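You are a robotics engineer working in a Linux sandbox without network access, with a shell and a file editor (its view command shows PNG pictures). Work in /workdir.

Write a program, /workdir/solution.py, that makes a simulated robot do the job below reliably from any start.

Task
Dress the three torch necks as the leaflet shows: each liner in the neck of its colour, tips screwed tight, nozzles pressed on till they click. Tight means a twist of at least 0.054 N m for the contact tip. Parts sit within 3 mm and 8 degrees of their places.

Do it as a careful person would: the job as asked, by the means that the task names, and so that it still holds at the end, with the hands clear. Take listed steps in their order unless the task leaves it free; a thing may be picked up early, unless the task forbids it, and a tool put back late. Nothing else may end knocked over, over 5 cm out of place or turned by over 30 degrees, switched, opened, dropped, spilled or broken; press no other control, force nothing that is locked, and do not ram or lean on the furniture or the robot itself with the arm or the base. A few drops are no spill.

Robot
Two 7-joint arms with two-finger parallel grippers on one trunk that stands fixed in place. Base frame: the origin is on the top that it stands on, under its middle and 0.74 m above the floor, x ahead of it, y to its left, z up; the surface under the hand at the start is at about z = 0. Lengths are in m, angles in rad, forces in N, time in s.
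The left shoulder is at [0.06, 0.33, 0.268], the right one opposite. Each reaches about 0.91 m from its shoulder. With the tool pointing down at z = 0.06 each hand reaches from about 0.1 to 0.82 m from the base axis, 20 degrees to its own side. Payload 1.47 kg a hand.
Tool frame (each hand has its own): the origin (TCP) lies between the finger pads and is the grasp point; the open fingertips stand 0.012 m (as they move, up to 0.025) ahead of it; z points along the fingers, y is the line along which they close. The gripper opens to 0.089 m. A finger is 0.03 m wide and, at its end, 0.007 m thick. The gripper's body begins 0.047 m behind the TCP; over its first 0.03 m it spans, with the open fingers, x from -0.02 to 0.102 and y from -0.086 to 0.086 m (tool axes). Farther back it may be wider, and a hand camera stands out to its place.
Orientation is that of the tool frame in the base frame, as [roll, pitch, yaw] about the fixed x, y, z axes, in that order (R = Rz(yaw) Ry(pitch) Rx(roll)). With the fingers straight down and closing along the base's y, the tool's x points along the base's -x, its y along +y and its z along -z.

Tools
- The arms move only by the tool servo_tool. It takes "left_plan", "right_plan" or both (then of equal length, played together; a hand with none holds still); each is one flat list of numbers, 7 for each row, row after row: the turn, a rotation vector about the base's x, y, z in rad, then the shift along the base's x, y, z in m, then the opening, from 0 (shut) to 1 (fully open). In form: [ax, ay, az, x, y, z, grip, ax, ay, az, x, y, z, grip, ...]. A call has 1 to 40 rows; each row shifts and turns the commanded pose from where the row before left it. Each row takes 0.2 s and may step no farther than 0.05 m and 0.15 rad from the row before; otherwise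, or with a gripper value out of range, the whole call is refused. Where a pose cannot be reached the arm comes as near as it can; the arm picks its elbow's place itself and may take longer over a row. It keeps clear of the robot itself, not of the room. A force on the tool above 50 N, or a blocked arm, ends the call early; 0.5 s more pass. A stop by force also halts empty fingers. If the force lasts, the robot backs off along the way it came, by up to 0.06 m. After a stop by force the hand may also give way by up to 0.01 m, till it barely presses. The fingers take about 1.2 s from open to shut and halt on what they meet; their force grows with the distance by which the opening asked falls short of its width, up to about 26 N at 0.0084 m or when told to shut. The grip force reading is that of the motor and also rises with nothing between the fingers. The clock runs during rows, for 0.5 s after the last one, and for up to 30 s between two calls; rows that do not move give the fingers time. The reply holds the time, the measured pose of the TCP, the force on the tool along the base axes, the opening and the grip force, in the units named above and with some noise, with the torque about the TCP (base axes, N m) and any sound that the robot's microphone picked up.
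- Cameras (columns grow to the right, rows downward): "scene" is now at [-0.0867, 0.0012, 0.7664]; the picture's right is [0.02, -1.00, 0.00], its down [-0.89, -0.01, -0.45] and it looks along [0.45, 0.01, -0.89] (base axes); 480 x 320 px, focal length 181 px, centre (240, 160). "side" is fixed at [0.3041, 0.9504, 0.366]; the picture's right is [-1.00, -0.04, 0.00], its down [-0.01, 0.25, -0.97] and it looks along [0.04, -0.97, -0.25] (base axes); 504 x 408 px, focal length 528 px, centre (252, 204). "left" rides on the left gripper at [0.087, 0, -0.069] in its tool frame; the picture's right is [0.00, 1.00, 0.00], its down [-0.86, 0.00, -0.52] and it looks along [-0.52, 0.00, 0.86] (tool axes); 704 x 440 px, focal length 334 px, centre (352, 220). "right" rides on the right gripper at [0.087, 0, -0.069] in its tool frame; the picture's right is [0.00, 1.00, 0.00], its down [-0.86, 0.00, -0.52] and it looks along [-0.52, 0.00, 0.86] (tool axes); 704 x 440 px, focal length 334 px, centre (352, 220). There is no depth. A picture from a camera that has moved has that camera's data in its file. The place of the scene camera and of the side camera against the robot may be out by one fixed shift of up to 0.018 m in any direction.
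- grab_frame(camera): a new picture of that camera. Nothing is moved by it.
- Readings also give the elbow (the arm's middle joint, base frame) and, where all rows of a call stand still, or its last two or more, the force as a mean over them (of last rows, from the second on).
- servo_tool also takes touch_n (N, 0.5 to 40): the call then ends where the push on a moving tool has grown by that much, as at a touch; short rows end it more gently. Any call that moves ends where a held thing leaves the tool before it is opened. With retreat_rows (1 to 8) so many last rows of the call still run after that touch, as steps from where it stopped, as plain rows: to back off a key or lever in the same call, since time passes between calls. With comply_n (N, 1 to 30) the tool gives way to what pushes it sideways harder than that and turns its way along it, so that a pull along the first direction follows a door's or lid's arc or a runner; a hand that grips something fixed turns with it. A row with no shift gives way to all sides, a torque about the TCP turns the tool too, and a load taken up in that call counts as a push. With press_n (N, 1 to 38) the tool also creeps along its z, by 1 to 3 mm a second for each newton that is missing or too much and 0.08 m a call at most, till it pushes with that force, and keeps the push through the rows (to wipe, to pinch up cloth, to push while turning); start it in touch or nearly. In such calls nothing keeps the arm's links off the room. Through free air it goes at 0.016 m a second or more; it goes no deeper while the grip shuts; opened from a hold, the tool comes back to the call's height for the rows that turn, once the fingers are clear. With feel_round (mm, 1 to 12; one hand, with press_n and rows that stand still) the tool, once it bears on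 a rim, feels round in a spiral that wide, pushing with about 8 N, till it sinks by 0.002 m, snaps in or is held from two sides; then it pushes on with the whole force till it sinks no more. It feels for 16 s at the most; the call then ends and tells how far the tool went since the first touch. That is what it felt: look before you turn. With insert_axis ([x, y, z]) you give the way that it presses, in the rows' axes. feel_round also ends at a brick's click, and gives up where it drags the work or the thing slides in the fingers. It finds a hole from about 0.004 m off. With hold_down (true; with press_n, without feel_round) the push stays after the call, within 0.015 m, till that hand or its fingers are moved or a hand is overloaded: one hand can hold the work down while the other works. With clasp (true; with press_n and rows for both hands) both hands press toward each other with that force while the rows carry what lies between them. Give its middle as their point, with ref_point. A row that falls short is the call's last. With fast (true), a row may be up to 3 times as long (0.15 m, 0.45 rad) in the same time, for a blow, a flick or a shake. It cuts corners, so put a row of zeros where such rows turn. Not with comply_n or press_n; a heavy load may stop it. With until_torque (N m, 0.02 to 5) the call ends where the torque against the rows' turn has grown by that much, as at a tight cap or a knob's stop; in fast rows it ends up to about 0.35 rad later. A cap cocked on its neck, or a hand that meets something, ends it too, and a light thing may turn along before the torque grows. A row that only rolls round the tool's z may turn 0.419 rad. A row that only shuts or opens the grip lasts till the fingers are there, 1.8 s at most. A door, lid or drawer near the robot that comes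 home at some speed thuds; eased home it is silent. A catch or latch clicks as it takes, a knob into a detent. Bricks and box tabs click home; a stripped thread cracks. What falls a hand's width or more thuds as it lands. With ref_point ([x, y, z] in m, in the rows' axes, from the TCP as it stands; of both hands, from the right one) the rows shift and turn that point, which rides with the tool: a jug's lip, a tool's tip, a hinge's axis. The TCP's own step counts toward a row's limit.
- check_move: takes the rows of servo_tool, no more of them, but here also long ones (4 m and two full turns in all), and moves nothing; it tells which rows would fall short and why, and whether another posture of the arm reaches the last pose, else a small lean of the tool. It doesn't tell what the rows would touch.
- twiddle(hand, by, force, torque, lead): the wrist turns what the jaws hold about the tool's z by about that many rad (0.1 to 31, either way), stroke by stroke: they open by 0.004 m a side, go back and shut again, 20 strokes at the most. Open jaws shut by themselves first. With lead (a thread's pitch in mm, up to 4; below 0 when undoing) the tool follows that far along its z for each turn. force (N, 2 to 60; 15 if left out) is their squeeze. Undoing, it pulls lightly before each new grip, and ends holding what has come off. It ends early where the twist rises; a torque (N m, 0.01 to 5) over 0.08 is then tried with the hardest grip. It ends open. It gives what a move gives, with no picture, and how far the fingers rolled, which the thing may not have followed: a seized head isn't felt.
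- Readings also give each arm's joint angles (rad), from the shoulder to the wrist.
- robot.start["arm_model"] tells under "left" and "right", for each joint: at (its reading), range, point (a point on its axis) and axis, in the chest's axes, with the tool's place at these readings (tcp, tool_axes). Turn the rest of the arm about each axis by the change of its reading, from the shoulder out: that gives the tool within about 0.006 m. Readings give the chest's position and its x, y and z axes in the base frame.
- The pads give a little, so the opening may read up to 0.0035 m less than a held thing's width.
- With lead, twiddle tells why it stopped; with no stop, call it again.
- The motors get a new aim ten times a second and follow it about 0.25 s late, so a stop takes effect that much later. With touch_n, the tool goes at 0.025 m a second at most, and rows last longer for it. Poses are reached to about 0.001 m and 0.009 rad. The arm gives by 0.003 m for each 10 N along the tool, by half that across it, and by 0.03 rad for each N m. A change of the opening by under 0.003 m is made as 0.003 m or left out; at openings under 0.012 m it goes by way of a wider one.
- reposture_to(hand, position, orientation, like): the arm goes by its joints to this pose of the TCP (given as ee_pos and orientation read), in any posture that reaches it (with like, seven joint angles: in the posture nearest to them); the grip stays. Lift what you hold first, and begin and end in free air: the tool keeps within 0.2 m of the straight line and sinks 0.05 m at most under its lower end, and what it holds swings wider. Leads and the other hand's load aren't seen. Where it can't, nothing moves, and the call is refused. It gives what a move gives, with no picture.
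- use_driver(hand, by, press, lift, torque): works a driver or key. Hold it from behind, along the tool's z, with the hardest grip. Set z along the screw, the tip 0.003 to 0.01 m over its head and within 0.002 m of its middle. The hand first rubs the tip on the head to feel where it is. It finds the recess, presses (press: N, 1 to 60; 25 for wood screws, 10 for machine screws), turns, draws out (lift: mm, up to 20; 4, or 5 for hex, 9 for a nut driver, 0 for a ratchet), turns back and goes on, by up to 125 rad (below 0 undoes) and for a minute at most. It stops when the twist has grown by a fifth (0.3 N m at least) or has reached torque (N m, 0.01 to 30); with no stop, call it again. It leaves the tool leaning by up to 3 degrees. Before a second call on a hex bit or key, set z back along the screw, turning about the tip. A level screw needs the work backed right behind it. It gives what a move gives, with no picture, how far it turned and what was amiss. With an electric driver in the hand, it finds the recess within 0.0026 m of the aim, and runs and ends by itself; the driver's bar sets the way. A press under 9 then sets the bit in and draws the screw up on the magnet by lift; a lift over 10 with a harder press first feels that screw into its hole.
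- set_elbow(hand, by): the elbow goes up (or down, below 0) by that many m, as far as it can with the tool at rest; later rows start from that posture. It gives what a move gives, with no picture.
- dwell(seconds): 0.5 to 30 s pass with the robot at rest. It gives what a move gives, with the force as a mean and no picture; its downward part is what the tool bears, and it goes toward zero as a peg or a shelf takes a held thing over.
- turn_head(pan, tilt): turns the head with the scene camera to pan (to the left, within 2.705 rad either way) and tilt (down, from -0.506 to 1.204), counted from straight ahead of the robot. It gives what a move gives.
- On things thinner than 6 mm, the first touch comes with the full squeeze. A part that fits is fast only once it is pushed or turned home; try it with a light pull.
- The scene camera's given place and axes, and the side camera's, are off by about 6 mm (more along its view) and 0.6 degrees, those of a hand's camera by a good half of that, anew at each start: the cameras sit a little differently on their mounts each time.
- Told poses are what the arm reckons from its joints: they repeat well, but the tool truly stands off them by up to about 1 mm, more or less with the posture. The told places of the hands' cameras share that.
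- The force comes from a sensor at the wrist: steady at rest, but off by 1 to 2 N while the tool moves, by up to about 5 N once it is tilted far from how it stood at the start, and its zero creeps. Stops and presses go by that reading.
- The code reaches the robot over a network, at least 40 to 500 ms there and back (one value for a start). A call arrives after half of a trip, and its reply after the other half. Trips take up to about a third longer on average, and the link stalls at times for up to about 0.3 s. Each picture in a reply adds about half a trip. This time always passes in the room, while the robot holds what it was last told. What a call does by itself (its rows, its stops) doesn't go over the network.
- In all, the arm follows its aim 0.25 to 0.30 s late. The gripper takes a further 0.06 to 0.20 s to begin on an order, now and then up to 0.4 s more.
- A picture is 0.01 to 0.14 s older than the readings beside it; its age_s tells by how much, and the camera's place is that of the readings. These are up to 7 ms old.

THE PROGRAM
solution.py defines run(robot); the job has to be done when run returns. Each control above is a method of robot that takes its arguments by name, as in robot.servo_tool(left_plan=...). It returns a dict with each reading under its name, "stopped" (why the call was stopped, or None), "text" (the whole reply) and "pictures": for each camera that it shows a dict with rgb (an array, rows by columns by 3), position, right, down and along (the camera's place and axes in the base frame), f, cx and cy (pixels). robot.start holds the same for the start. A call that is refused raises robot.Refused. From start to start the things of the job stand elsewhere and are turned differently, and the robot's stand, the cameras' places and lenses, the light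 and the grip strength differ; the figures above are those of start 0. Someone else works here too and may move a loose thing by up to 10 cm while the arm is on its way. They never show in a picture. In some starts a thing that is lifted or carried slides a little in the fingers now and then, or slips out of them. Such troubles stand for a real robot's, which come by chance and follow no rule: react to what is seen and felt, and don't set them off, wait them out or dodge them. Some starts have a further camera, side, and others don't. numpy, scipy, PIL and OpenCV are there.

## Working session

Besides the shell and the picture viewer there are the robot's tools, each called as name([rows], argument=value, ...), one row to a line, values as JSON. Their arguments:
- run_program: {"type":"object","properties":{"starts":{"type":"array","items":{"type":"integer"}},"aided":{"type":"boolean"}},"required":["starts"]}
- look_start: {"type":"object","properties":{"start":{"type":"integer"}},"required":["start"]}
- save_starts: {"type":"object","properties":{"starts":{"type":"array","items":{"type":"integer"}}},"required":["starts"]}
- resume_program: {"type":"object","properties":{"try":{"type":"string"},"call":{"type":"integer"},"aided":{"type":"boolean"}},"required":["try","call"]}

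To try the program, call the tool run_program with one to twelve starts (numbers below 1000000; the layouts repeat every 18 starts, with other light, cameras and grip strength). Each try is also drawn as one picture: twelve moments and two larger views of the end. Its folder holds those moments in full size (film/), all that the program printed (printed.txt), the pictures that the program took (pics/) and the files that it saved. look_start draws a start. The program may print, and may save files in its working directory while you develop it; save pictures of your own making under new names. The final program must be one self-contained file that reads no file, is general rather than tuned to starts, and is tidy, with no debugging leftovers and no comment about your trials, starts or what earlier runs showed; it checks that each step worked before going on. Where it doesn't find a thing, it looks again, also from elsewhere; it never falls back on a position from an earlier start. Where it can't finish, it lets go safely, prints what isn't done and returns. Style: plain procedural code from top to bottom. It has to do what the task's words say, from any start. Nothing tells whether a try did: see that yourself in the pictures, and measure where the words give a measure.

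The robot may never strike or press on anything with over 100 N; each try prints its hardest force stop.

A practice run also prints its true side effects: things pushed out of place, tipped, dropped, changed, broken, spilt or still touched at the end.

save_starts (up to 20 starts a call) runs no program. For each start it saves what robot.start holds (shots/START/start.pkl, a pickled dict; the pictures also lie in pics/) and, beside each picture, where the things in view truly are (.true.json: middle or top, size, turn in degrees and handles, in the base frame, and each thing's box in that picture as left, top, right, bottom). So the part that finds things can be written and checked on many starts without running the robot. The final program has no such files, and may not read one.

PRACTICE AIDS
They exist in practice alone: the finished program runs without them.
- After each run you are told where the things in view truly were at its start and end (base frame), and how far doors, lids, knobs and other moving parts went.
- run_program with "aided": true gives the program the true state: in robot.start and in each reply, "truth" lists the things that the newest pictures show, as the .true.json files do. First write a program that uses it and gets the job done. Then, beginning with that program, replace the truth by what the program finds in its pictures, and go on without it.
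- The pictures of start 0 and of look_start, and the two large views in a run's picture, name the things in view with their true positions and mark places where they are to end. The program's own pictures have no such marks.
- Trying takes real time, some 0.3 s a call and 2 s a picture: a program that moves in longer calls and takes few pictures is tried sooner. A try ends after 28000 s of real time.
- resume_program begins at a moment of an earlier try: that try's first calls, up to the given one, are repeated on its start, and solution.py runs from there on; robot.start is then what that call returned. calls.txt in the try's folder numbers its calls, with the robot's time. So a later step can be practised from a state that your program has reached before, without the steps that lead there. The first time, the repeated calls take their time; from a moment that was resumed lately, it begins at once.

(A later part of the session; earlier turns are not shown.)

```bash
cd /workdir; cat src/55_parts.py src/60_motion.py
```

```text
# ---------------------------------------------------------------- finding the loose parts

SURE = 0.45


def as_row(kind, T):
    """A pose as the row that the searches work on: the part's middle, then its axis."""
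    return np.concatenate([middle(kind, T), T[:3, 2]])


def as_pose(kind, row):
    return pose(frame(row[3:]), row[:3] - unit(row[3:]) * length(kind) / 2)


def mirror_fit(view, feet, axes):
    """How well the view shows the room's light on plated nozzles where they mirror upward, and the table elsewhere."""
    heights = np.linspace(0.03, 0.97, 12) * length("nozzle")
    radii = np.interp(heights, *profile("nozzle").T)
    sight = unit(eye(view) - feet - axes * length("nozzle") / 2)
    aside = unit(np.cross(axes, sight))
    sines = np.linspace(-0.93, 0.93, 12)[:, None]
    normals = sines * aside[:, None] + np.sqrt(1 - sines ** 2) * np.cross(aside, axes)[:, None]
    upward = 2 * (normals * sight[:, None]).sum(-1) * normals[..., 2] - sight[:, 2:]
    points = (feet[:, None] + heights[:, None] * axes[:, None])[:, :, None] + radii[:, None, None] * normals[:, None]
    weights = np.clip(5 * upward, -1, 1)[:, None] * in_sight(view, points)
    plain = sample(likeness(view, "plain"), project(view, points))
    return (weights * plain).mean((1, 2)) / 0.6 - (np.maximum(weights, 0) * (1 - plain)).mean((1, 2))


def outline_fit(view, kind, rows, on_table=True, covers=()):
    """How well the part's edges, its colour and the table around it fit the view, for each row; 1 at best.

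    `covers` are solids, as (kind, pose), that may hide some of it.
    """
    axes = frame(rows[:, 3:])
    feet = rows[:, :3] - axes[..., 2] * length(kind) / 2
    spacing = np.clip(4 * norm(rows[0, :3] - eye(view)) / view["f"], 2 * MM, 3.5 * MM)
    points, tangents, seen, bounding = contour(kind, np.einsum("ni,nij->nj", eye(view) - feet, axes), spacing)
    points, tangents = feet[:, None] + points @ axes.transpose(0, 2, 1), tangents @ axes.transpose(0, 2, 1)
    uv, normals = image_edges(view, points, tangents)
    for name, T in covers:
        seen = seen & ~inside_solid(name, apply(inverse(T), points), apply(inverse(T), eye(view))[None])
    shown = seen & in_sight(view, points)

    def mean(values, weights):
        least = (0.25 if not on_table else 0.6 if "liner" in kind else 0.85) * (weights * seen).sum(1)
        return (values * weights * shown).sum(1) / np.maximum((weights * shown).sum(1), least + 1e-6)

    doubled = np.stack([normals[..., 0] ** 2 - normals[..., 1] ** 2, 2 * normals[..., 0] * normals[..., 1]], -1)
    edges = mean((sample(grain(view), uv) * doubled).sum(-1), np.where(bounding, 1, 0.5))
    if not on_table and kind in ("ring", "diffuser", "nozzle"):
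        return edges
    inward = project(view, rows[:, :3])[:, None] - uv
    normals *= np.sign((normals * inward).sum(-1, keepdims=True))
    own, beyond = likeness(view, "warm" if kind == "tip" and not on_table else PAINT[kind]), uv - 2.5 * normals
    outer = sample(own, beyond)
    if on_table:
        bare = sample(view["depth"], beyond, cv2.INTER_NEAREST) > 8
        outer = np.where(bare, 1 - sample(likeness(view, "table"), beyond), outer)
    if kind == "nozzle":
        return (edges + mirror_fit(view, feet, axes[..., 2]) - mean(outer, bounding)) / 1.7
    inner = (sample(own, uv + 1.5 * normals) + sample(own, uv + 0.4 * inward)) / 2
    return (edges + mean(inner - outer, bounding)) / 2


def rests(kind):
    """The ways a part comes to rest: the height of its middle, and its axis' rise."""
    if "liner" in kind:
        return [(BLOCK_FLOOR + length(kind) / 2, 1), (radius(kind), 0)]
    return [(length(kind) / 2, 1), (radius(kind), 0)]


def best_rest(view, kind, uv):
    """The resting pose near this pixel that fits the view best, as a row, and its fit."""
    found = []
    for height, rise in rests(kind):
        centre = on_level(view, uv, height)
        reach = 0.12 * length(kind) + 1.5 * MM
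        axes = [rise * Z] if rise else heading(np.arange(0, 2 * np.pi, 0.2))
        spread = np.array([reach, reach, 0, 0, 0, 0] if rise else [reach, reach, 0, 0.15, 0.15, 0])
        starts = [np.concatenate([centre, axis]) for axis in axes]
        row, fit = climb(lambda rows: outline_fit(view, kind, rows), starts, spread, 4, 30 if rise else 48)
        if kind in ("tip", "nozzle") and not rise:
            row, fit = max((climb(lambda rows: outline_fit(view, kind, rows), [row * [1, 1, 1, k, k, k]], spread / 3, 3, 30)
                            for k in (1, -1)), key=lambda pair: pair[1])
        found.append((row, fit))
    return max(found, key=lambda pair: pair[1])


def blobs(view, kind, covered):
    """The middles of the patches of this part's colour and size that nothing known explains."""
    mask = (likeness(view, PAINT[kind]) > 0.5) & ~covered
    mask = cv2.morphologyEx(mask.astype(np.uint8), cv2.MORPH_CLOSE, np.ones((3, 3)))
    _, _, stats, centres = cv2.connectedComponentsWithStats(mask)
    for area, uv in zip(stats[1:, cv2.CC_STAT_AREA], centres[1:]):
        place = on_level(view, uv, radius(kind))
        away = norm(place - eye(view))
        size = area * (away / view["f"]) ** 2 / radius(kind) ** 2
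        if 0.8 < size < 6 + 6 * length(kind) / radius(kind) and away < 0.7 and eye(view)[2] > 0.4 * away and in_picture(view, uv, 12):
            yield uv


def sift(views, kind, ledges):
    """The resting pose on the tops of these boxes that fits all the views best: its fit and the pose."""
    def score(rows):
        return np.mean([outline_fit(view, kind, rows) for view in views], axis=0)

    rows = []
    for (T, half), (height, rise) in product(ledges, rests(kind)["liner" in kind:]):
        places = grid(*(np.arange(-size, size, 2.5 * MM if rise else 4 * MM) for size in half[:2]), [half[2] + height])
        axes = [Z] if rise else heading(np.arange(0, np.pi * (1 + (kind in ("tip", "nozzle"))), 0.2))
        rows += [np.concatenate(pair) for pair in product(apply(T, places.reshape(-1, 3)), axes)]
    rows = np.array(rows)
    fits = np.concatenate([score(batch) for batch in np.array_split(rows, len(rows) // 2000 + 1)])
    row, fit = max((climb(score, [row], np.array([2 * MM, 2 * MM, 0, 0.1, 0.1, 0]) * (1 - row[5] * np.repeat([0, 1], 3)), 4, 40)
                    for row in rows[np.argsort(-fits)[:12]]), key=lambda pair: pair[1])
    return fit, as_pose(kind, row)


def follow(view, kind, T):
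    """The part near where it was known to be, if need be end for end: its fit and its pose."""
    swivel = 0.05 * (abs(T[2, 2]) < 0.95)
    spread = np.array([2 * MM, 2 * MM, 0, swivel, swivel, 0])
    row, fit = max((climb(lambda rows: outline_fit(view, kind, rows), [as_row(kind, T) * [1, 1, 1, k, k, k]], spread, 5, 40)
                    for k in ((1, -1) if swivel and kind in ("tip", "nozzle") else (1,))), key=lambda pair: pair[1])
    return fit, kind, as_pose(kind, row)


def detect_parts(view, block, known=()):
    """The parts that one view shows, as (fit, kind, pose), the best first; `known` are those to be expected."""
    clutter = view["depth"] < 8
    on_block = depth_picture(view, [block] if block else []) <= view["depth"]
    found = [follow(view, kind, T) for kind, T in known if in_picture(view, project(view, middle(kind, T)))]
    for kind in PAINT:
        for uv in blobs(view, kind, clutter & ~on_block if "liner" in kind else clutter):
            row, fit = best_rest(view, kind, uv)
            found.append((fit, kind, as_pose(kind, row)))
    kept = []
    for fit, kind, T in sorted(found, key=lambda entry: -entry[0]):
        if fit > 0.2 and not any(overlap(kind, T, other, U) or (kind == other and "liner" in kind) for _, other, U in kept):
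            kept.append((fit, kind, T))
    return kept


def free_fit(views, kind, T):
    """The pose near this one, leaning any way, that fits the views best, and its fit."""
    def score(rows):
        rise = np.abs(unit(rows[:, 3:])[:, 2])
        lowest = rows[:, 2] - rise * length(kind) / 2 - np.sqrt(1 - rise ** 2) * radius(kind)
        return np.mean([outline_fit(view, kind, rows) for view in views], axis=0) - ramp(lowest, -1 * MM, -8 * MM)

    sight = unit(eye(views[0]) - middle(kind, T))
    axes = [np.cos(rise) * heading(angle) + np.sin(rise) * Z for rise in (-0.4, 0, 0.4, 0.8, 1.3) for angle in np.arange(0, 6.2, 0.35)]
    starts = [np.concatenate([middle(kind, T) + k * sight, axis]) for k in np.arange(-0.024, 0.04, 0.004) for axis in axes]
    row, fit = climb(score, starts + [as_row(kind, T)], np.array([3 * MM] * 3 + [0.15] * 3), 7, 200)
    return as_pose(kind, row * ([1, 1, 1] + [-1 if row[5] < 0 and kind not in ("tip", "nozzle") else 1] * 3)), fit


def overlap(kind, T, other, U):
    """Whether two parts in these poses would take up the same room."""
    return min(point_gaps(middle(kind, T), [part_box(other, U)])[0], point_gaps(middle(other, U), [part_box(kind, T)])[0]) < 1 * MM


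# ---------------------------------------------------------------- keeping clear

TABLE = box(np.eye(4), [-1, -1, -0.2], [1, 1, 0])
# The postures that are tried: the twist of the upper arm, and the way the wrist is turned over.
POSTURES = [(0, 0), (0.6, 0), (-0.6, 0), (1.2, 0), (-1.2, 0), *product((0.5, -0.5), (1, -1))]


class Trouble(Exception):
    """A step didn't go as planned."""


class Slip(Trouble):
    """A part left the fingers."""


class Hopeless(Exception):
    """A part can't be fitted at all."""


def other(hand):
    return HANDS[1 - HANDS.index(hand)]


def tool_pose(job, hand):
    reading = job["reading"]
    return pose(Rotation.from_euler("xyz", reading[hand + "_orientation"]).as_matrix(), reading[hand + "_ee_pos"])


def joints_of(job, hand):
    return np.array(job["reading"][hand + "_joint angles"])


def opening(job, hand):
    return job["reading"][hand + "_grip_width"]


def placed(T, boxes):
    return [(T @ own, half) for own, half in boxes]


def hand_boxes(job, hand, width=None):
    """The gripper and what it holds, in the tool frame."""
    held = job["held"][hand]
    load = [part_box(held["kind"], held["pose"], 2 * MM)] if held else []
    return gripper_boxes(opening(job, hand) if width is None else width) + load


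def neck_boxes(job, colour):
    """A neck with what it wears."""
    T = pose(p=job["necks"][colour])
    boxes = [box(T, [-0.013, -0.013, 0.06], [0.013, 0.013, 0.119]), box(T, [-0.005, -0.005, 0.119], [0.005, 0.005, STUD_TOP])]
    return boxes + [part_box(kind, shifted(T, SEATS[kind] * Z)) for kind in job["dressed"][colour] if SEATS[kind] + length(kind) > STUD_TOP]


def room_boxes(job, part=None, neck=None, loose=True):
    """All that stands on the table, but for one part or one neck."""
    boxes = job["stand"] + job["furniture"]
    boxes += [b for colour in job["necks"] if colour != neck for b in neck_boxes(job, colour)]
    return boxes + [part_box(p["kind"], p["pose"]) for p in job["parts"] if loose and p is not part and p["fit"] > SURE]


def arm_body(job, hand, joints=None):
    """An arm in some posture as obstacle: its gripper's boxes, its balls' centres and their radii."""
    arm = job["arms"][hand]["guard"]
    tool = tool_pose(job, hand) if joints is None else tool_poses(arm, joints)[0]
    centres = arm_balls(arm, joints_of(job, hand) if joints is None else joints)[0]
    return placed(tool, hand_boxes(job, hand)), centres, arm["radii"]


def body_gaps(job, hand, joints, carried, boxes, body):
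    """For each posture, the arm's least gap to the boxes, and with the gripper's to `body` and to its own base."""
    arm, (other_boxes, other_centres, other_radii) = job["arms"][hand], body
    tools, balls, radii = tool_poses(arm, joints), arm_balls(arm, joints), arm["radii"]
    moving, wrist, base, trunk = arm["links"] >= 2, arm["links"] >= 5, arm["links"] <= 1, arm["links"] <= 2

    def apart(a, a_radii, b, b_radii):
        return (norm(a[:, :, None] - b[..., None, :, :]) - a_radii[:, None] - b_radii).min((1, 2))

    def from_gripper(centres, sizes):
        return (point_gaps((centres - tools[:, None, :3, 3]) @ tools[:, :3, :3], carried).min(2) - sizes).min(1)

    return np.min([(point_gaps(balls[:, moving], boxes + other_boxes + [TABLE]).min(2) - radii[moving]).min(1),
                   apart(balls[:, moving], radii[moving], other_centres, other_radii),
                   apart(balls[:, wrist], radii[wrist], balls[:, base], radii[base]) + 0.01,
                   from_gripper(other_centres, other_radii), from_gripper(balls[:, trunk], radii[trunk]),
                   box_gaps(tools, carried, other_boxes)], axis=0)


def rate_poses(job, hand, targets, costs, ways, carried, boxes, body, clear=1.5 * MM, keep=160):
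    """Postures and costs for working at each target and moving from there by its `way`; infinite cost where it can't."""
    arm = job["arms"][hand]
    ways = np.broadcast_to(ways, (len(targets), 3))
    costs, postures = np.array(costs, float), np.zeros((len(targets), 7))
    costs[box_gaps(targets, carried[:12], [TABLE]) < 0.7 * MM] = np.inf
    gaps = np.ones(len(targets))
    for share in (0, 0.3, 0.6, 1):
        live = np.isfinite(costs) & (gaps > clear)
        frames = targets[live].copy()
        frames[:, :3, 3] += share * ways[live]
        gaps[live] = np.minimum(gaps[live], box_gaps(frames, carried, boxes + [(shifted(TABLE[0], -0.012 * Z), TABLE[1])]))
    costs += np.where(gaps > clear, 3 * ramp(gaps, clear + 0.01, 0) ** 2, np.inf)
    rated = np.full(len(targets), np.inf)
    order = np.argsort(costs)[:np.isfinite(costs).sum()]
    for first in range(0, len(order), keep):
        if rated.min() < costs[order[first]] + 0.5:
            break
        for twist, wrist in POSTURES:
            extra, batch = abs(twist) + 0.5 * abs(wrist), order[first:first + keep]
            batch = batch[costs[batch] + extra < np.minimum(rated[batch], rated.min() + 2)]
            if not len(batch):
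                continue
            far = targets[batch].copy()
            far[:, :3, 3] += ways[batch]
            near_joints, near_ok = solve_joints(arm, targets[batch], elbow_up_seeds(arm, targets[batch], twist, wrist), 16)
            far_joints, far_ok = solve_joints(arm, far, near_joints, 5)
            gap = np.minimum(*(body_gaps(job, hand, q, carried, boxes, body) for q in (near_joints, far_joints)))
            margin = np.minimum(*(joint_margin(arm, q) for q in (near_joints, far_joints)))
            margin = np.minimum(margin, np.minimum(near_joints[:, 3] - 0.35, np.abs(near_joints[:, 5]) - 0.1))
            cost = (costs[batch] + extra + 4 * ramp(gap, 0.04, 0) ** 2 + 2 * ramp(margin, 0.5, 0) ** 2
                    + 0.06 * np.abs(far_joints - joints_of(job, hand)).sum(1)
                    + sum(3 * ramp(norm(far_joints - failed), 0.7, 0.2) for failed in job["failed"][hand]))
            cost[~(near_ok & far_ok & (gap > 4 * MM) & (margin > 0.08) & (norm(far_joints - near_joints) < 1.2))] = np.inf
            better = cost < rated[batch]
            rated[batch[better]], postures[batch[better]] = cost[better], far_joints[better]
    return postures, rated


# ---------------------------------------------------------------- moving

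def call(job, control, **arguments):
    """Use one of the robot's controls and keep its readings; a held part that is gone is a trouble."""
    reply = job["reading"] = getattr(job["robot"], control)(**arguments)
    for hand, held in job["held"].items():
        if held and abs(opening(job, hand) - held["width"]) > max(3 * MM, 0.3 * held["width"]):
            job["held"][hand], job["aim"][hand] = None, tool_pose(job, hand)
            note_loss(job, held["kind"], apply(tool_pose(job, hand), middle(held["kind"], held["pose"])))
            raise Slip(f"the {held['kind']} left the fingers")
    return reply


def rows_to(job, hand, target, step):
    aim = job["aim"][hand]
    change = np.concatenate([rotvec(target[:3, :3] @ aim[:3, :3].T), target[:3, 3] - aim[:3, 3]])
    count = int(np.clip(np.ceil(max(norm(change[:3]) / 0.12, norm(change[3:]) / step)), 1, 40))
    return {hand + "_plan": [*map(float, change / count), job["grip"][hand]] * count}


def move(job, hand, target, step=0.02, **options):
    """Take the tool straight to the target; False where a touch ended the move before it."""
    begin, rows = job["aim"][hand], rows_to(job, hand, target, step)
    job["aim"][hand] = target
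    reply = call(job, "servo_tool", **rows, **options)
    now = tool_pose(job, hand)
    if "left the tool" in (reply["stopped"] or "") and not job["held"][hand]:
        job["aim"][hand] = now
        return move(job, hand, target, step, **options)
    if reply["stopped"]:
        way = unit(target[:3, 3] - begin[:3, 3])
        job["aim"][hand] = shifted(begin, way * np.dot(now[:3, 3] - begin[:3, 3], way))
        if "touch_n" not in options:
            job["aim"][hand] = now
            raise Trouble(f"the {hand} arm was stopped")
    elif "out of reach" in reply["text"] and norm(now[:3, 3] - target[:3, 3]) > 2 * MM:
        job["aim"][hand] = now
        raise Trouble(f"the {hand} arm fell short")
    elif "touch_n" not in options and norm(now[:3, 3] - target[:3, 3]) > 1.6 * MM:
        job["aim"][hand] = pose(target[:3, :3], now[:3, 3])
    return not reply["stopped"]


def move_by(job, hand, shift, step=0.02, **options):
    return move(job, hand, shifted(job["aim"][hand], shift), step, **options)


def can_move(job, hand, target):
    return "fall short" not in job["robot"].check_move(**rows_to(job, hand, target, 0.015))["text"]


def settle(job, hand, point, goal):
    """Where a point given in the tool's axes reads as farther from its goal than the arm's play, shift the tool."""
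    for _ in range(2):
        error = goal - apply(tool_pose(job, hand), point)
        if norm(error * [1, 1, 0.5]) < 1 * MM or not move_by(job, hand, 0.6 * error, 0.002, touch_n=5):
            break


def set_grip(job, hand, width):
    if abs(min(width, OPEN) - job["grip"][hand] * OPEN) > 0.5 * MM:
        job["grip"][hand] = min(1.0, float(width / OPEN))
        call(job, "servo_tool", **{hand + "_plan": [0, 0, 0, 0, 0, 0, job["grip"][hand]]})


def raised(arm, joints, height):
    """The posture that holds the tool as this one does, but no lower than the height."""
    T = tool_poses(arm, joints)
    T[0, 2, 3] = max(T[0, 2, 3], height)
    found, ok = solve_joints(arm, T, [joints])
    return found[0] if ok[0] and joint_margin(arm, found[0]) > 0.02 and norm(found[0] - joints) < 2 else joints


def steps_between(a, b):
    return np.linspace(a, b, int(np.abs(b - a).max() / 0.04) + 2)


def grown_route(arm, begin, goal, room, random):
    """A route found by growing trees of postures from both ends till they meet, or None."""
    def branch(tree, toward, reach):
        twig = min(tree, key=lambda twig: norm(twig[-1] - toward))
        path = steps_between(twig[-1], toward)[:reach]
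        free = np.append(room(path) > 0.55, False).argmin()
        if free > 2 or free == len(path):
            tree.append(twig + [path[free - 1]])
            return tree[-1]

    trees = [[[begin]], [[goal]]]
    for k in range(500):
        near = trees[k % 2][random.integers(len(trees[k % 2]))][-1]
        toward = raised(arm, near + random.normal(size=7) * random.uniform(0.1, 1.2), random.uniform(0, 0.45))
        own = branch(trees[k % 2], np.clip(toward, *(arm["range"] + [0.1, -0.1]).T), 30)
        far = own and branch(trees[1 - k % 2], own[-1], 200)
        if far and norm(far[-1] - own[-1]) < 1e-6:
            route = (own + far[-2::-1])[::-1 if k % 2 else 1]
            short = [0]
            while short[-1] < len(route) - 1:
                clear = [i for i in range(short[-1] + 2, len(route))
                         if room(steps_between(route[short[-1]], route[i])).min() > 0.55]
                short.append(max(clear, default=short[-1] + 1))
            return [route[i] for i in short]
    return None


def free_way(job, hand, goal):
    """Postures by which the arm gets to the goal clear of everything, or None."""
    arm, begin = job["arms"][hand], joints_of(job, hand)
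    boxes, carried, body = room_boxes(job), hand_boxes(job, hand), arm_body(job, other(hand))

    def gaps(path):
        return np.minimum(box_gaps(tool_poses(arm, path), carried, boxes + [TABLE]),
                          body_gaps(job, hand, path, carried, boxes, body))

    def room(path):
        """What share of the wanted gap each posture keeps; near cramped ends, less is wanted."""
        wanted = np.minimum(0.025, (end_gaps + 0.03 * np.abs(path[:, None] - [begin, goal])[..., :6].max(-1)).min(1))
        return 1 + (gaps(path) - wanted) / np.maximum(wanted, 4 * MM)

    end_gaps = gaps(np.array([begin, goal]))
    routes = [[begin, goal]]
    for height in (0.14, 0.19, 0.24, 0.3, 0.37):
        up, down = raised(arm, begin, height), raised(arm, goal, height)
        routes += [[begin, up, goal], [begin, down, goal], [begin, up, down, goal]]
    shares = []
    for route in routes:
        shares.append(room(np.vstack([steps_between(a, b) for a, b in zip(route, route[1:])])).min())
        if shares[-1] > 0.9:
            break
    return routes[np.argmax(shares)] if max(shares) > 0.5 else grown_route(arm, begin, goal, room, job["random"])


def follow_route(job, hand, route, target=None):
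    """Take the arm through these postures; `target` is the tool's exact pose in the last."""
    arm, stops, job["goal"][hand] = job["arms"][hand], [], route[-1]
    for a, b in zip(route, route[1:]):
        if norm(b - a) > 0.01:
            stops += list(np.linspace(a, b, int(np.abs(b - a)[:6].max() / 0.9) + 2)[1:])
    for count, joints in enumerate(stops or route[-1:], 1):
        T = target if target is not None and count >= len(stops) else tool_poses(arm, joints)[0]
        before, job["aim"][hand] = job["aim"][hand], T
        try:
            reply = call(job, "reposture_to", hand=hand, position=T[:3, 3].tolist(), like=joints.tolist(),
                         orientation=Rotation.from_matrix(T[:3, :3]).as_euler("xyz").tolist())
        except job["robot"].Refused:
            job["aim"][hand] = before
            for step in [*tool_poses(arm, np.linspace(joints_of(job, hand), joints, 4)[1:-1]), T]:
                move(job, hand, step, 0.03)
            continue
        if reply["stopped"]:
            job["aim"][hand] = tool_pose(job, hand)
            raise Trouble(f"the {hand} arm was stopped on its way")


def travel(job, hand, goal, target=None):
    """Bring the arm through free air into a posture; `target` is the tool's exact pose there."""
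    route, job["goal"][hand] = free_way(job, hand, goal), goal
    if route is None and not job["held"][other(hand)] and not parked(job, other(hand)):
        away = free_way(job, other(hand), job["park"][other(hand)])
        if away:
            follow_route(job, other(hand), away)
            route = free_way(job, hand, goal)
    if route is None:
        raise Trouble(f"no free way for the {hand} arm")
    follow_route(job, hand, route, target)


def park_posture(arm):
    """The arm turned out to its side, where its shoulder leaves the other hand the most room."""
    base = arm["points"][0] * [1, 1, 0]
    outward = heading(1.6 * np.sign(base[1]))
    T = pose(frame(-Z, outward), base + 0.38 * outward + 0.34 * Z)[None]
    return solve_joints(arm, T, elbow_up_seeds(arm, T, 0))[0][0]


def parked(job, hand):
    return norm(joints_of(job, hand) - job["park"][hand]) < 0.2


def park(job, hand):
    if not parked(job, hand):
        travel(job, hand, job["park"][hand])
```

```bash
cd /workdir; cat src/70_grasps.py src/75_looking.py
```

```text
# ---------------------------------------------------------------- choosing a grasp

APPROACH = 0.055


def tool_at(R, point, across, bite, width):
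    """The tool's pose that has the point on its pads, `across` from their middle and `bite` behind their end."""
    return pose(R, point - R @ [across, 0, finger_end(width) - bite])


def ends(kind, T):
    """The poses that count as this one: parts that look alike from both ends may be taken either way up."""
    return [T] if kind in ("tip", "nozzle") else [T, flipped(kind, T)]


def end_grasps(kind, T):
    """Grasps by the top, in which the part can go onto a neck; each with its cost and the part's pose as held."""
    width = 2 * np.interp(BARE[kind] + 2 * MM, *profile(kind).T)
    for U, lean, roll in product(ends(kind, T), np.radians([0, 12, -12, 24, -24, 35, -35]), np.radians(np.arange(0, 360, 10))):
        if lean == 0 or kind not in ("tip", "nozzle"):
            R = U[:3, :3] @ turn(roll * Z) @ turn(lean * Y) @ DOWN
            across = -np.clip(0.025 * lean, -0.009, 0.009)
            height = BARE[kind] - 1.5 * MM * bool(lean) + (0.016 - abs(across)) * abs(np.sin(lean))
            yield tool_at(R, apply(U, height * Z), across, 0, width), 4 * abs(lean), U


def side_grasps(kind, T):
    """Grasps across the foot, which leave the top free for the other hand."""
    r = radius(kind)
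    for U, side, roll, pitch in product(ends(kind, T), (1, -1), np.radians([0, 8, -8, 16, -16, 24, -24]), np.radians([0, 8, -8])):
        if side < 0 and pitch < 0.1 * (kind == "nozzle"):
            continue
        axis = U[:3, 2]
        R = turn(roll * axis) @ frame(unit(axis * axis[2] - Z), -side * axis) @ turn(pitch * Y)
        for bite in np.array([r - 1.7 * MM, r - 3.2 * MM, r - 5 * MM, r - 7.5 * MM]).clip(1.3 * MM):
            edge = apply(U, (min(BARE[kind], 0.5 * length(kind)) - 3 * MM - 0.025 * max(0, -side * pitch)) * Z)
            if bite >= 0.35 * r:
                yield tool_at(R, edge, -side * 0.016, bite, 2 * r), 3 * abs(roll) + 6 * abs(pitch) + 2 * (1 - bite / r) + 0.8 * (side < 0), U


def any_grasps(kind, T):
    """Grasps across the part or over its ends, good only for carrying it elsewhere; each with its width."""
    axis, r = T[:3, 2], radius(kind)
    level = [unit(np.cross(axis, Z))] if abs(axis[2]) < 0.95 else heading(np.arange(0, np.pi, 0.26))
    holds = [(closing, share, 2 * r) for closing in level for share in (0.5, 0.3, 0.7)]
    holds += [(axis, 0.5, length(kind))] * bool(abs(axis[2]) < 0.5)
    for (closing, share, width), side, lean, roll in product(holds, (1, -1), np.radians(np.arange(-48, 49, 12)), np.radians([0, 12, -12])):
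        down = unit(closing * closing[2] - Z)
        R = frame(down, side * np.cross(closing, down)) @ turn(roll * X) @ turn(lean * Y)
        for across, bite in product((0, 0.011, -0.011), (r - 1.4 * MM, 0.6 * r, 0.35 * r)):
            cost = 1.5 * abs(lean) + 5 * abs(roll) + 2 * abs(share - 0.5) + 2 * (1 - bite / r) + 0.5 * (closing is axis)
            yield tool_at(R, apply(T, share * length(kind) * Z), across, bite, width), cost, width


def grasp_options(kind, T):
    """All grasps, as (use, tool pose, cost, the part's pose, its width between the pads)."""
    options = [("fit", tool, cost, U, 2 * np.interp(BARE[kind] + 2 * MM, *profile(kind).T)) for tool, cost, U in end_grasps(kind, T)]
    if kind not in ("ring", "diffuser") and abs(T[2, 2]) < 0.9:
        options += [("pass", tool, cost + 1, U, 2 * radius(kind)) for tool, cost, U in side_grasps(kind, T)]
    tipped = kind in ("ring", "diffuser") and abs(T[2, 2]) < 0.7
    for tool, cost, width in any_grasps(kind, T):
        upright = abs(tool[:3, 2] @ T[:3, 2]) > 0.55 and abs(tool[:3, 1] @ T[:3, 2]) < 0.3
        options.append(("shift", tool, cost + 5.5 + 3 * (tipped and not upright), T, width))
    return [option for option in options if option[1][2, 2] < -0.6]


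def plan_grasp(job, part, near=None):
    """The best grasp of a part, or None; `near` is a hand and a pose of its tool, to which close grasps are favoured."""
    options, boxes, best = grasp_options(part["kind"], part["pose"]), room_boxes(job, part=part), None
    for use in ("fit", "pass", "shift"):
        for hand, slack, width in product(HANDS, (0.014, 0.008, 0.005), sorted({round(o[4], 4) for o in options if o[0] == use})):
            group = [o for o in options if o[0] == use and round(o[4], 4) == width]
            targets = np.array([o[1] for o in group])
            costs = np.array([o[2] for o in group]) + (slack < 0.01) + 4 * (slack < 0.006)
            costs += ramp(norm(part["pose"][:2, 3] - job["arms"][hand]["points"][0, :2]), 0.3, 0.8)
            if near is not None:
                costs += np.minimum(1.5, 3 * norm(targets[:, :3, :3] - near[1][:3, :3]).max(1) + 1.5 * (hand != near[0]))
            if best is None or costs.min() < best["cost"]:
                body = arm_body(job, other(hand), job["park"][other(hand)])
                carried = gripper_boxes(width + slack) + finger_boxes(width)
                postures, rated = rate_poses(job, hand, targets, costs, -APPROACH * targets[:, :3, 2], carried, boxes, body)
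                k = rated.argmin()
                if rated[k] < (best["cost"] if best else np.inf):
                    best = {"use": use, "hand": hand, "tool": targets[k], "joints": postures[k], "cost": rated[k],
                            "width": width, "opening": width + slack, "pose": group[k][3]}
    return best


# ---------------------------------------------------------------- looking

# The first look round with the left hand: point looked at, the camera's bearing, rise and distance, and the opening.
SURVEY = [((0.42, 0.30), 0.0, 1.4, 0.46, OPEN), ((0.36, 0.08), 1.2, 1.25, 0.48, 0.045),
          ((0.12, 0.12), 0.0, 1.1, 0.5, 0.03), ((0.25, 0.42), -0.7, 1.2, 0.48, OPEN)]


def snap(job, hand):
    """A picture from a hand's camera, with the shapes of the robot that may hide things in it."""
    view = make_view(job["robot"].grab_frame(camera=hand)["pictures"][hand], CAMERA, opening(job, hand))
    view["hand"] = hand
    view["boxes"] = (placed(view["tool"], gripper_boxes(view["width"])[:7])
                     + placed(tool_pose(job, other(hand)), gripper_boxes(opening(job, other(hand)))))
    view["balls"] = [(centre, size + 8 * MM) for name, arm in job["arms"].items()
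                     for centre, size, link in zip(arm_balls(arm, joints_of(job, name))[0], arm["radii"], arm["links"])
                     if link < 5 or name != hand]
    return view


def prepare(job, view, boxes):
    """Give a view its camera's true place and tint, and the boxes that hide things in it."""
    view["camera"], view["tint"] = view["tool"] @ job["mounts"][view["hand"]], job["tints"].get(view["hand"])
    view["depth"] = depth_picture(view, view["boxes"] + boxes, view["balls"])
    return view


def look(job, hand, neck=None):
    return prepare(job, snap(job, hand), room_boxes(job, neck=neck, loose=False))


def looking_pose(point, bearing, rise, distance):
    """The tool's pose in which its camera looks at the point from this side, this steeply and from this far."""
    along = -np.cos(rise) * heading(bearing) - np.sin(rise) * Z
    return pose(frame(along, np.cross(heading(bearing), Z)), point - distance * along) @ inverse(CAMERA)


def hidden_share(eyes, probes, boxes, balls):
    """For each eye, the share of the probe points that it can't see."""
    directions, distances = unit(probes - eyes[:, None]), norm(probes - eyes[:, None])
    nearest = np.min([box_hits(eyes[:, None], directions, T, half) for T, half in boxes], axis=0)
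    hidden = nearest < distances - 1 * MM
    for centre, size in balls:
        along = ((centre - eyes)[:, None] * directions).sum(-1)
        hidden |= (along > 0) & (along < distances) & (norm(centre - eyes)[:, None] ** 2 - along ** 2 < size ** 2)
    return hidden.mean(1)


def go_to_best(job, hand, targets, postures, costs):
    """Take the arm to the cheapest target that it has a free way to; the target's index."""
    for _ in range(4):
        k = costs.argmin()
        route = np.isfinite(costs[k]) and free_way(job, hand, postures[k])
        if route:
            follow_route(job, hand, route, targets[k])
            return k
        costs = np.where(norm(postures - postures[k]) < 0.5, np.inf, costs)
    raise Trouble(f"the {hand} arm finds no place to work from")


def rate_looks(job, hand, probes, rises, distances, liking, body, neck=None, sweep=()):
    """Poses from which a camera sees the probes, with postures and costs; `liking` rates the lines of sight."""
    point, boxes = probes.mean(0), room_boxes(job) + list(sweep)
    rows = list(product(np.arange(0, 2 * np.pi, np.pi / 12), rises, distances))
    targets = np.array([looking_pose(point, *row) for row in rows])
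    eyes = (targets @ CAMERA)[:, :3, 3]
    screens = room_boxes(job, neck=neck, loose=False) + body[0]
    costs = (8 * hidden_share(eyes, probes, screens, zip(*body[1:])) + liking(unit(eyes - point))
             + [0.4 * rises.index(rise) + 0.6 * distances.index(distance) for _, rise, distance in rows])
    return (targets, *rate_poses(job, hand, targets, costs, np.zeros(3), gripper_boxes(OPEN), boxes, body, clear=0.012))


def look_at(job, point, distances=(0.22, 0.28, 0.35), shun=(), neck=None):
    """A view of the place from whichever hand has the best one, and not along the shunned lines of sight."""
    probes = point + np.vstack([0.02 * heading(np.arange(6.0)), np.zeros(3)])
    plans = {}
    for hand in HANDS:
        body = arm_body(job, other(hand), job["park"][other(hand)])
        plans[hand] = rate_looks(job, hand, probes, (1.0, 1.25, 0.75), distances, lambda sights: sum(
            (4 * ramp(sights @ sight, 0.7, 1) for sight in shun), 0 * sights[:, 0]), body, neck)
    hand = min(HANDS, key=lambda hand: plans[hand][2].min())
    park(job, other(hand))
    go_to_best(job, hand, *plans[hand])
    set_grip(job, hand, OPEN)
    return look(job, hand, neck)


def survey(job):
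    """Calibrate the hand cameras, and find the necks, the things around them and the parts."""
    views = []
    for shift in ((0, 0), (-0.05, 0.06), (0.03, -0.08)):
        for hand in HANDS:
            arm, side = job["arms"][hand], np.sign(job["arms"][hand]["points"][0, 1])
            park(job, other(hand))
            for spot, bearing, rise, distance, width in SURVEY:
                target = looking_pose(np.append(np.add(spot, shift) * [1, side], 0), side * bearing, rise, distance)[None]
                joints, reached = solve_joints(arm, target, elbow_up_seeds(arm, target, 0))
                route = reached[0] and joint_margin(arm, joints[0]) > 0.02 and free_way(job, hand, joints[0])
                if route:
                    follow_route(job, hand, route, target[0])
                    set_grip(job, hand, width)
                    views.append(snap(job, hand))
            own = [dict(view, camera=view["tool"] @ CAMERA) for view in views if view["hand"] == hand]
            job["mounts"][hand] = camera_mount(own)[0]
            job["tints"][hand] = table_tint([prepare(job, view, job["stand"]) for view in own])
        ready = [prepare(job, dict(view), job["stand"]) for view in views]
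        necks, block, leaflet = find_necks(ready), find_block(ready), find_leaflet(ready)
        if necks and block and leaflet:
            break
    if not necks:
        raise Trouble("the necks aren't to be seen")
    centre = np.mean(list(necks.values()), axis=0)
    leaflet = leaflet or box(pose(p=centre), [0.13, -0.4, 0], [0.5, 0.4, 0.3])
    job["necks"], job["block"] = necks, block
    fixture = fixture_boxes(ready, necks)
    job["ledges"] = [fixture[:2]] + [[block]] * bool(block)
    job["furniture"] = fixture + bound_boxes(centre) + [leaflet] + [block] * bool(block)
    for view in ready:
        update_parts(job, prepare(job, view, room_boxes(job, loose=False)))


# ---------------------------------------------------------------- keeping track of the loose parts

def evidence(fit):
    return 0.55 * float(ramp(fit, 0.2, 0.8))


def update_parts(job, view):
    """Let a view confirm, move, add or strike off parts; a part's "fit" is how far it is believed in."""
    found = detect_parts(view, job["block"], [(part["kind"], part["pose"]) for part in job["parts"]])
    found = [(fit, kind, T) for fit, kind, T in found
             if unit(eye(view) - middle(kind, T))[2] > np.interp(norm(eye(view) - T[:3, 3]), [0.2, 0.26], [0.25, 0.5])]
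    for part in job["parts"]:
        kind, centre = part["kind"], middle(part["kind"], part["pose"])
        away, part["seen"] = norm(centre - eye(view)), 0.0
        same = [entry for entry in found if entry[1] == kind and norm(middle(kind, entry[2]) - centre) < 0.008 + 0.2 * length(kind)]
        if same:
            fit, _, T = same[0]
            found = [entry for entry in found if entry is not same[0]]
            part["fit"], part["seen"] = 1 - (1 - part["fit"]) * (1 - evidence(fit)), fit
            detail = fit * unit(eye(view) - centre)[2] / away
            if detail > 0.8 * part["detail"] or (away < 0.22 and fit > 0.6):
                part["pose"], part["detail"] = T, detail
        elif away < 0.6 and eye(view)[2] > 0.55 * away:
            probes = apply(part["pose"], grid([-1, 1], [-1, 1], [0.5, 1]).reshape(-1, 3) * [radius(kind), radius(kind), length(kind)])
            if in_sight(view, probes).mean() > 0.8:
                if part["fit"] >= SURE:
                    note_loss(job, kind, centre)
                part["fit"] *= 0.2 if away < 0.35 else 0.6
    job["parts"] = [part for part in job["parts"] if part["fit"] > 0.07]
    for fit, kind, T in found:
        job["parts"].append({"kind": kind, "pose": T, "fit": evidence(fit), "seen": fit, "detail": 0.7 * fit / norm(T[:3, 3] - eye(view))})
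    for part in sorted(job["parts"], key=lambda part: part["seen"]):
        if any(entry["seen"] > max(0.5, part["seen"]) and overlap(part["kind"], part["pose"], entry["kind"], entry["pose"]) for entry in job["parts"]):
            forget(job, part)


def forget(job, part):
    job["parts"] = [entry for entry in job["parts"] if entry is not part]


def examine(job, part):
    """Look at a doubtful part from two sides, and either learn how it lies or strike it off."""
    kind, centre = part["kind"], middle(part["kind"], part["pose"])
    views = [look_at(job, centre)]
    views.append(look_at(job, centre, shun=[unit(eye(views[0]) - centre)]))
    for view in views:
        update_parts(job, view)
    T, fit = free_fit(views, kind, part["pose"])
    resting = np.mean([follow(view, kind, part["pose"])[0] for view in views])
    rivals = [entry for entry in job["parts"] if entry is not part and overlap(kind, T, entry["kind"], entry["pose"])]
    forget(job, part)
    if fit > max([0.35] + [entry["seen"] for entry in rivals if entry["kind"] != kind]):
        for entry in rivals:
            forget(job, entry)
        lies_flat = resting > fit - 0.05 and norm(as_row(kind, T)[:3] - middle(kind, part["pose"])) < 3 * MM
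        job["parts"].append(dict(part, pose=part["pose"] if lies_flat else T, fit=0.9, detail=fit / 0.22, examined=True))


def believed(job, kind):
    return [part for part in job["parts"] if part["kind"] == kind and part["fit"] > SURE]


def note_loss(job, kind, place):
    job["lost"].insert(0, (kind, place * [1, 1, 0]))
    job["tours"].pop(kind, None)


def search_tour(job, kind):
    """Places to look at, nearest to where such parts were lost first; each with its number of views and its ledges."""
    centre = job["necks"]["red"]
    lost = np.array([place for name, place in job["lost"] if name == kind][:3] or [centre])
    table = centre + grid(np.arange(-0.32, 0.3, 0.15), np.arange(-0.54, 0.55, 0.155), [0.01]).reshape(-1, 3)
    stops = [(0.2 * bool(k) - 0.1, place, 3, []) for k, place in enumerate(lost)] + [(0, spot, 1, []) for spot in table]
    stops += [(0.1, ledges[-1][0][:3, 3], 3, ledges) for ledges in job["ledges"]]
    return [stop[1:] for stop in sorted(stops, key=lambda stop: stop[0] + norm(lost - stop[1]).min())]


def scan(job, kind, spot, count, ledges):
    """Look at a place from several sides, till a part of this kind shows."""
    views = []
    while len(views) < count and not believed(job, kind):
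        shun = [unit(eye(view) - spot) for view in views] or [unit(job["random"].normal(size=3) + Z)]
        views.append(look_at(job, spot, (0.3, 0.36, 0.24), shun))
        update_parts(job, views[-1])
    if ledges and len(views) == count:
        fit, T = sift(views, kind, ledges)
        if fit > 0.3:
            job["parts"].append({"kind": kind, "pose": T, "fit": 0.4, "seen": fit, "detail": fit / 0.3})


def search(job, kind):
    """Go on with the tour of the table till a part of this kind is found, and examine what may be one."""
    if kind not in job["tours"]:
        job["tours"][kind] = search_tour(job, kind) * 2
    tour, spot, least = job["tours"][kind], np.zeros(3), 0.25
    while tour and not believed(job, kind):
        doubtful = [part for part in job["parts"] if part["kind"] == kind and part["fit"] > least
                    and part.get("due", 0) <= job["scans"]]
        try:
            if doubtful:
                part = max(doubtful, key=lambda part: part["fit"] - 0.5 * norm(part["pose"][:3, 3] - spot))
                part["due"], least = job["scans"] + 4, 0.25
                examine(job, part)
            else:
                spot, least, job["scans"] = tour[0][0], 0, job["scans"] + 1
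                scan(job, kind, *tour.pop(0))
        except Trouble:
            make_safe(job)
```

```bash
cd /workdir; cat src/80_handling.py
```

```text
# ---------------------------------------------------------------- taking parts up, passing them over, putting them down

def back_from(T, distance):
    return shifted(T, -distance * T[:3, 2])


def grip(job, hand, kind, T, use, width):
    """Shut the fingers on a part that lies at T and should be this wide; whether they hold it."""
    set_grip(job, hand, 0)
    felt = opening(job, hand)
    if not 0.7 * width - 0.5 * MM < felt < width + 3.5 * MM:
        return False
    U = inverse(tool_pose(job, hand)) @ T
    axis, centre = U[:3, 2], middle(kind, U)
    axis = unit(axis * ([1, 0, 1] if abs(axis[1]) < 0.7 else [0, 1, 0]))
    U = pose(swing(U[:3, 2], axis) @ U[:3, :3], centre * [1, 0, 1] - axis * length(kind) / 2)
    job["held"][hand] = {"kind": kind, "pose": U, "width": felt, "use": use, "troubles": 0}
    return True


def let_go(job, hand, slack=0.012):
    job["held"][hand] = None
    set_grip(job, hand, opening(job, hand) + slack)


def choose_grasp(job, kind):
    """The part of this kind that is the easiest to take, or else one that lies in its way; and the grasp."""
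    search(job, kind)
    if not believed(job, kind):
        raise Hopeless(f"no {kind} is to be found")
    plans = [(part, plan_grasp(job, part)) for part in believed(job, kind)]
    part, grasp = min(plans, key=lambda plan: plan[1]["cost"] + 8 * (1 - plan[0]["fit"]) if plan[1] else np.inf)
    if grasp:
        return part, grasp
    if plan_grasp(job | {"parts": []}, part):
        for neighbour in sorted(job["parts"], key=lambda entry: norm(entry["pose"][:3, 3] - part["pose"][:3, 3]))[1:4]:
            grasp = neighbour["fit"] > SURE and plan_grasp(job, neighbour)
            if grasp:
                return neighbour, grasp
    part["fit"] = SURE
    raise Trouble(f"the {kind} can't be got at")


def hover_over(job, part, grasp):
    """Bring a hand before the part and look again, till the grasp suits what is seen; that grasp."""
    for _ in range(4):
        hand, kind = grasp["hand"], part["kind"]
        park(job, other(hand))
        set_grip(job, hand, grasp["opening"])
        travel(job, hand, grasp["joints"], back_from(grasp["tool"], APPROACH))
        update_parts(job, look(job, hand))
        if part["seen"] < (0.25 if part.get("examined") else 0.4):
            part["fit"] = min(part["fit"], SURE)
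            raise Trouble(f"the {kind} isn't as it was seen before")
        again = plan_grasp(job, part, near=(hand, grasp["tool"]))
        if again is None:
            break
        if (again["hand"] == hand and np.abs(again["joints"] - grasp["joints"]).max() < 0.35
                and norm(again["tool"][:3, 3] - grasp["tool"][:3, 3]) < 0.015):
            return again
        grasp = again
    raise Trouble(f"no grasp suits the {part['kind']}")


def pick(job, wanted):
    """Take up a part of this kind, or one that has to be put aside first."""
    part, grasp = choose_grasp(job, wanted)
    grasp = hover_over(job, part, grasp)
    kind, hand, target = part["kind"], grasp["hand"], grasp["tool"]
    set_grip(job, hand, grasp["opening"])
    move(job, hand, back_from(target, APPROACH - 0.01))
    if not can_move(job, hand, target):
        raise Trouble(f"the {hand} arm can't reach the {kind}")
    part["fit"] = SURE
    if not move(job, hand, target, 0.005, touch_n=5) and norm(tool_pose(job, hand)[:3, 3] - target[:3, 3]) > 2 * MM:
        raise Trouble(f"the fingers met something on their way to the {kind}")
    settle(job, hand, np.zeros(3), target[:3, 3])
    if "liner" in kind and abs(part["pose"][2, 2]) < 0.05 and not move_by(job, hand, -4 * MM * Z, 0.0006, touch_n=2):
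        move_by(job, hand, (finger_end(grasp["width"]) - finger_end(grasp["opening"]) + 0.8 * MM) * Z)
    if not grip(job, hand, kind, grasp["pose"], grasp["use"] if kind == wanted else "shift", grasp["width"]):
        set_grip(job, hand, grasp["opening"])
        raise Trouble(f"the fingers missed the {kind}")
    forget(job, part)
    if "liner" in kind and abs(part["pose"][2, 2]) > 0.95:
        move_by(job, hand, 0.024 * Z, 0.008)
    move(job, hand, back_from(job["aim"][hand], APPROACH), 0.015)


def gauge(job, hand, views):
    """Find from both hands' views how a part truly sits in the fingers; the fit."""
    held = job["held"][hand]
    kind, expected = held["kind"], held["pose"]
    tool = views[HANDS.index(hand)]["camera"] @ inverse(job["mounts"][hand])
    centre = middle(kind, expected)
    slide = np.array([3 * MM, 3 * MM, min(0.1, 2.5 * length(kind))])

    def place(x, swell=0):
        T = tool @ pose(turn([x[4], x[2], x[5]]), centre + [x[0], x[3], x[1]]) @ shifted(expected, -centre)
        return T @ np.diag([1 + swell, 1 + swell, 1, 1])

    def score(xs):
        rows = np.hstack([apply(tool, centre + np.outer(xs[:, 0], X) + np.outer(xs[:, 1], Z)),
                          turn(np.outer(xs[:, 2], Y)) @ expected[:3, 2] @ tool[:3, :3].T])
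        return np.mean([outline_fit(view, kind, rows, False) for view in views], axis=0) - 0.05 * np.sqrt(norm(xs / slide))

    tries = np.random.default_rng(0).normal(size=(2400, 3)) * slide * np.linspace(0, 3, 2400)[:, None]
    first, fit = climb(score, tries, slide / 4, 4, 100)
    first = np.pad(first, (0, 5))
    items = [(view, solid_edges(kind), lambda x, k=k: place(first + x, x[6 + k])) for k, view in enumerate(views)]
    x, _ = fit_edges(items, [*slide / 4, 0.3 * MM, 0.008, 0.008, 0.03, 0.03], (2.5, 2, 1.5, 1.5))
    held["pose"] = inverse(tool) @ place(first + x)
    return fit


def taking_pose(kind, T, giver, side):
    """The other hand's grasp of the part's top, with its fingers at right angles to the giver's."""
    width = 2 * np.interp(BARE[kind] + 2 * MM, *profile(kind).T)
    return tool_at(frame(-T[:3, 2], side * giver[:3, 1]), apply(T, BARE[kind] * Z), 0, 0, width), width


def clear_spots(job):
    """Places on the table before the robot, and how far each is from everything."""
    spots = grid(np.arange(0.15, 0.4, 0.03), np.arange(-0.33, 0.34, 0.03), [0.0]).reshape(-1, 3)
    return spots, point_gaps(spots, room_boxes(job)).min(1)


def plan_passing(job, giver):
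    """Where the giver shows the part, and from which side the other hand takes it."""
    held, taker = job["held"][giver], other(giver)
    kind, toward = held["kind"], np.sign(job["arms"][taker]["points"][0, 1])
    spots, room = clear_spots(job)
    central = (np.abs(spots[:, 1]) < 0.16) & (spots[:, 0] > 0.2)
    shows, costs = [], []
    for spot, gap in zip(spots[central][::2], room[central][::2]):
        for height, rise, swerve in product((0.1, 0.15, 0.21), (0.8, 0.55), (0, 0.4, -0.4)):
            axis = np.cos(rise) * heading(toward * np.pi / 2 + swerve) + np.sin(rise) * Z
            tool = frame(axis, -Z) @ frame(held["pose"][:3, 2], Z).T
            shows.append(pose(tool, spot + height * Z - tool @ middle(kind, held["pose"])))
            costs.append(8 * height + ramp(gap, 0.07, 0) + abs(swerve) + abs(rise - 0.8) + 3 * abs(spot[1]))
    shows, boxes = np.array(shows), room_boxes(job)
    postures, costs = rate_poses(job, giver, shows, costs, -0.05 * shows[:, :3, 2], hand_boxes(job, giver, held["width"] + 0.016),
                                 boxes, arm_body(job, taker, job["park"][taker]), clear=0.012)
    plans = []
    for k in [k for k in np.argsort(costs)[:60] if np.isfinite(costs[k])]:
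        joints = solve_joints(job["arms"][giver], shows[k][None], postures[k][None], 6)[0][0]
        takes, widths = zip(*(taking_pose(kind, shows[k] @ held["pose"], shows[k], side) for side in (1, -1)))
        takes = np.array([back_from(T, 0.02) for T in takes])
        body = (placed(shows[k], gripper_boxes(held["width"]))[4:], *arm_body(job, giver, joints)[1:])
        far, rated = rate_poses(job, taker, takes, [0, 0], -0.04 * takes[:, :3, 2], gripper_boxes(widths[0] + 0.016), boxes, body, clear=0.012)
        if np.isfinite(rated.min()):
            plans.append((costs[k] + rated.min(), k, joints, (1, -1)[rated.argmin()], far[rated.argmin()]))
        if len(plans) == 6:
            break
    for _, k, joints, side, far in sorted(plans, key=lambda plan: plan[:2])[:3]:
        route = free_way(job, giver, joints)
        if route:
            return shows[k], route, side, far
    raise Trouble(f"no room to pass the {kind} over")


def pass_over(job, giver):
    """Let the other hand take the part by its top."""
    held, taker = job["held"][giver], other(giver)
    kind = held["kind"]
    park(job, taker)
    show, route, side, far = plan_passing(job, giver)
    follow_route(job, giver, route, show)
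    target, width = taking_pose(kind, show @ held["pose"], show, side)
    set_grip(job, taker, width + 0.016)
    travel(job, taker, far, back_from(target, 0.06))
    gauge(job, giver, [look(job, hand) for hand in HANDS])
    T = tool_pose(job, giver) @ held["pose"]
    target, _ = taking_pose(kind, T, tool_pose(job, giver), side)
    fingers = placed(tool_pose(job, giver), gripper_boxes(held["width"]))
    depths = np.array([back_from(target, k * MM) for k in np.arange(0, 7, 0.5)])
    gaps = box_gaps(depths, gripper_boxes(width + 0.016) + finger_boxes(width), fingers)
    if gaps.max() < 1.5 * MM:
        held["use"] = "shift"
        raise Trouble(f"too little of the {kind} is bare")
    target = depths[(gaps >= 1.5 * MM).argmax()]
    move(job, taker, back_from(target, 0.035))
    if not move(job, taker, target, 0.004, touch_n=4):
        if norm(tool_pose(job, taker)[:3, 3] - target[:3, 3]) > 4 * MM:
            raise Trouble(f"the fingers met something on their way to the {kind}")
        move(job, taker, back_from(job["aim"][taker], 1 * MM))
    if not grip(job, taker, kind, T, "fit", width):
        set_grip(job, taker, width + 0.016)
        raise Trouble(f"the fingers missed the {kind}")
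    let_go(job, giver, 0.016)
    move(job, giver, back_from(job["aim"][giver], 0.05))


def put_down(job, hand):
    """Put the held part on a clear place where it is easy to take up again; rings and diffusers on an end."""
    held = job["held"][hand]
    kind, carried = held["kind"], gripper_boxes(held["width"] + 0.012) + finger_boxes(held["width"])
    spots, room = clear_spots(job)
    merit = 4 * ramp(room, 0.08, 0.02) + 12 * np.abs(norm(spots - job["arms"][hand]["points"][0] * [1, 1, 0]) - 0.3)
    targets, costs = [], []
    for lean in np.radians(np.arange(-54, 55, 6)):
        R = turn(lean * Y) @ DOWN
        rise = min(1.0, abs(R[2] @ held["pose"][:3, 2]))
        height = rise * length(kind) / 2 + np.sqrt(1 - rise ** 2) * radius(kind)
        T = pose(R, height * Z - R @ middle(kind, held["pose"]))
        drop = max(0.0, 1 * MM - box_gaps(T[None], carried, [TABLE])[0])
        if kind in ("ring", "diffuser"):
            cost = 150 * (height + drop - length(kind) / 2) + 5 * (rise < 0.72)
        else:
            cost = 150 * (height + drop - radius(kind))
        for k, yaw in product(np.argsort(merit)[:10], np.arange(0, 6.2, 0.39)):
            targets.append(pose(turn(yaw * Z), spots[k] + drop * Z) @ T)
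            costs.append(merit[k] + cost + abs(lean) + 0.5 * abs(targets[-1][0, :3] @ held["pose"][:3, 2]))
    park(job, other(hand))
    postures, costs = rate_poses(job, hand, np.array(targets), costs, APPROACH * Z, carried, room_boxes(job),
                                 arm_body(job, other(hand)))
    target = targets[go_to_best(job, hand, np.array([shifted(T, APPROACH * Z) for T in targets]), postures, costs)]
    move(job, hand, shifted(target, 0.012 * Z), 0.01)
    move(job, hand, shifted(target, -3 * MM * Z), 0.002, touch_n=3)
    T = tool_pose(job, hand) @ held["pose"]
    let_go(job, hand)
    move_by(job, hand, APPROACH * Z)
    note_loss(job, kind, middle(kind, T))
    update_parts(job, look(job, hand))


def make_safe(job):
    """After a trouble: open what holds nothing, and draw each low hand back from whatever it is near."""
    for hand in sorted(HANDS, key=lambda hand: bool(job["held"][hand])):
        try:
            if not job["held"][hand] and job["grip"][hand] == 0:
                set_grip(job, hand, opening(job, hand) + 0.012)
            T, carried = tool_pose(job, hand), hand_boxes(job, hand)
            boxes = room_boxes(job) + arm_body(job, other(hand))[0] + [TABLE]
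            ways = [np.array([shifted(T, k * way) for k in (0, 0.01, 0.025, 0.04)]) for way in (Z, -T[:3, 2])]
            gaps = [box_gaps(way, carried, boxes) for way in ways]
            k = np.argmax([gap.sum() for gap in gaps])
            if gaps[k][0] < 0.012 or (T[2, 3] < 0.2 and gaps[k].min() > 0.01):
                job["aim"][hand] = T
                move(job, hand, ways[k][-1], 0.005, touch_n=15)
        except Trouble:
            continue
```

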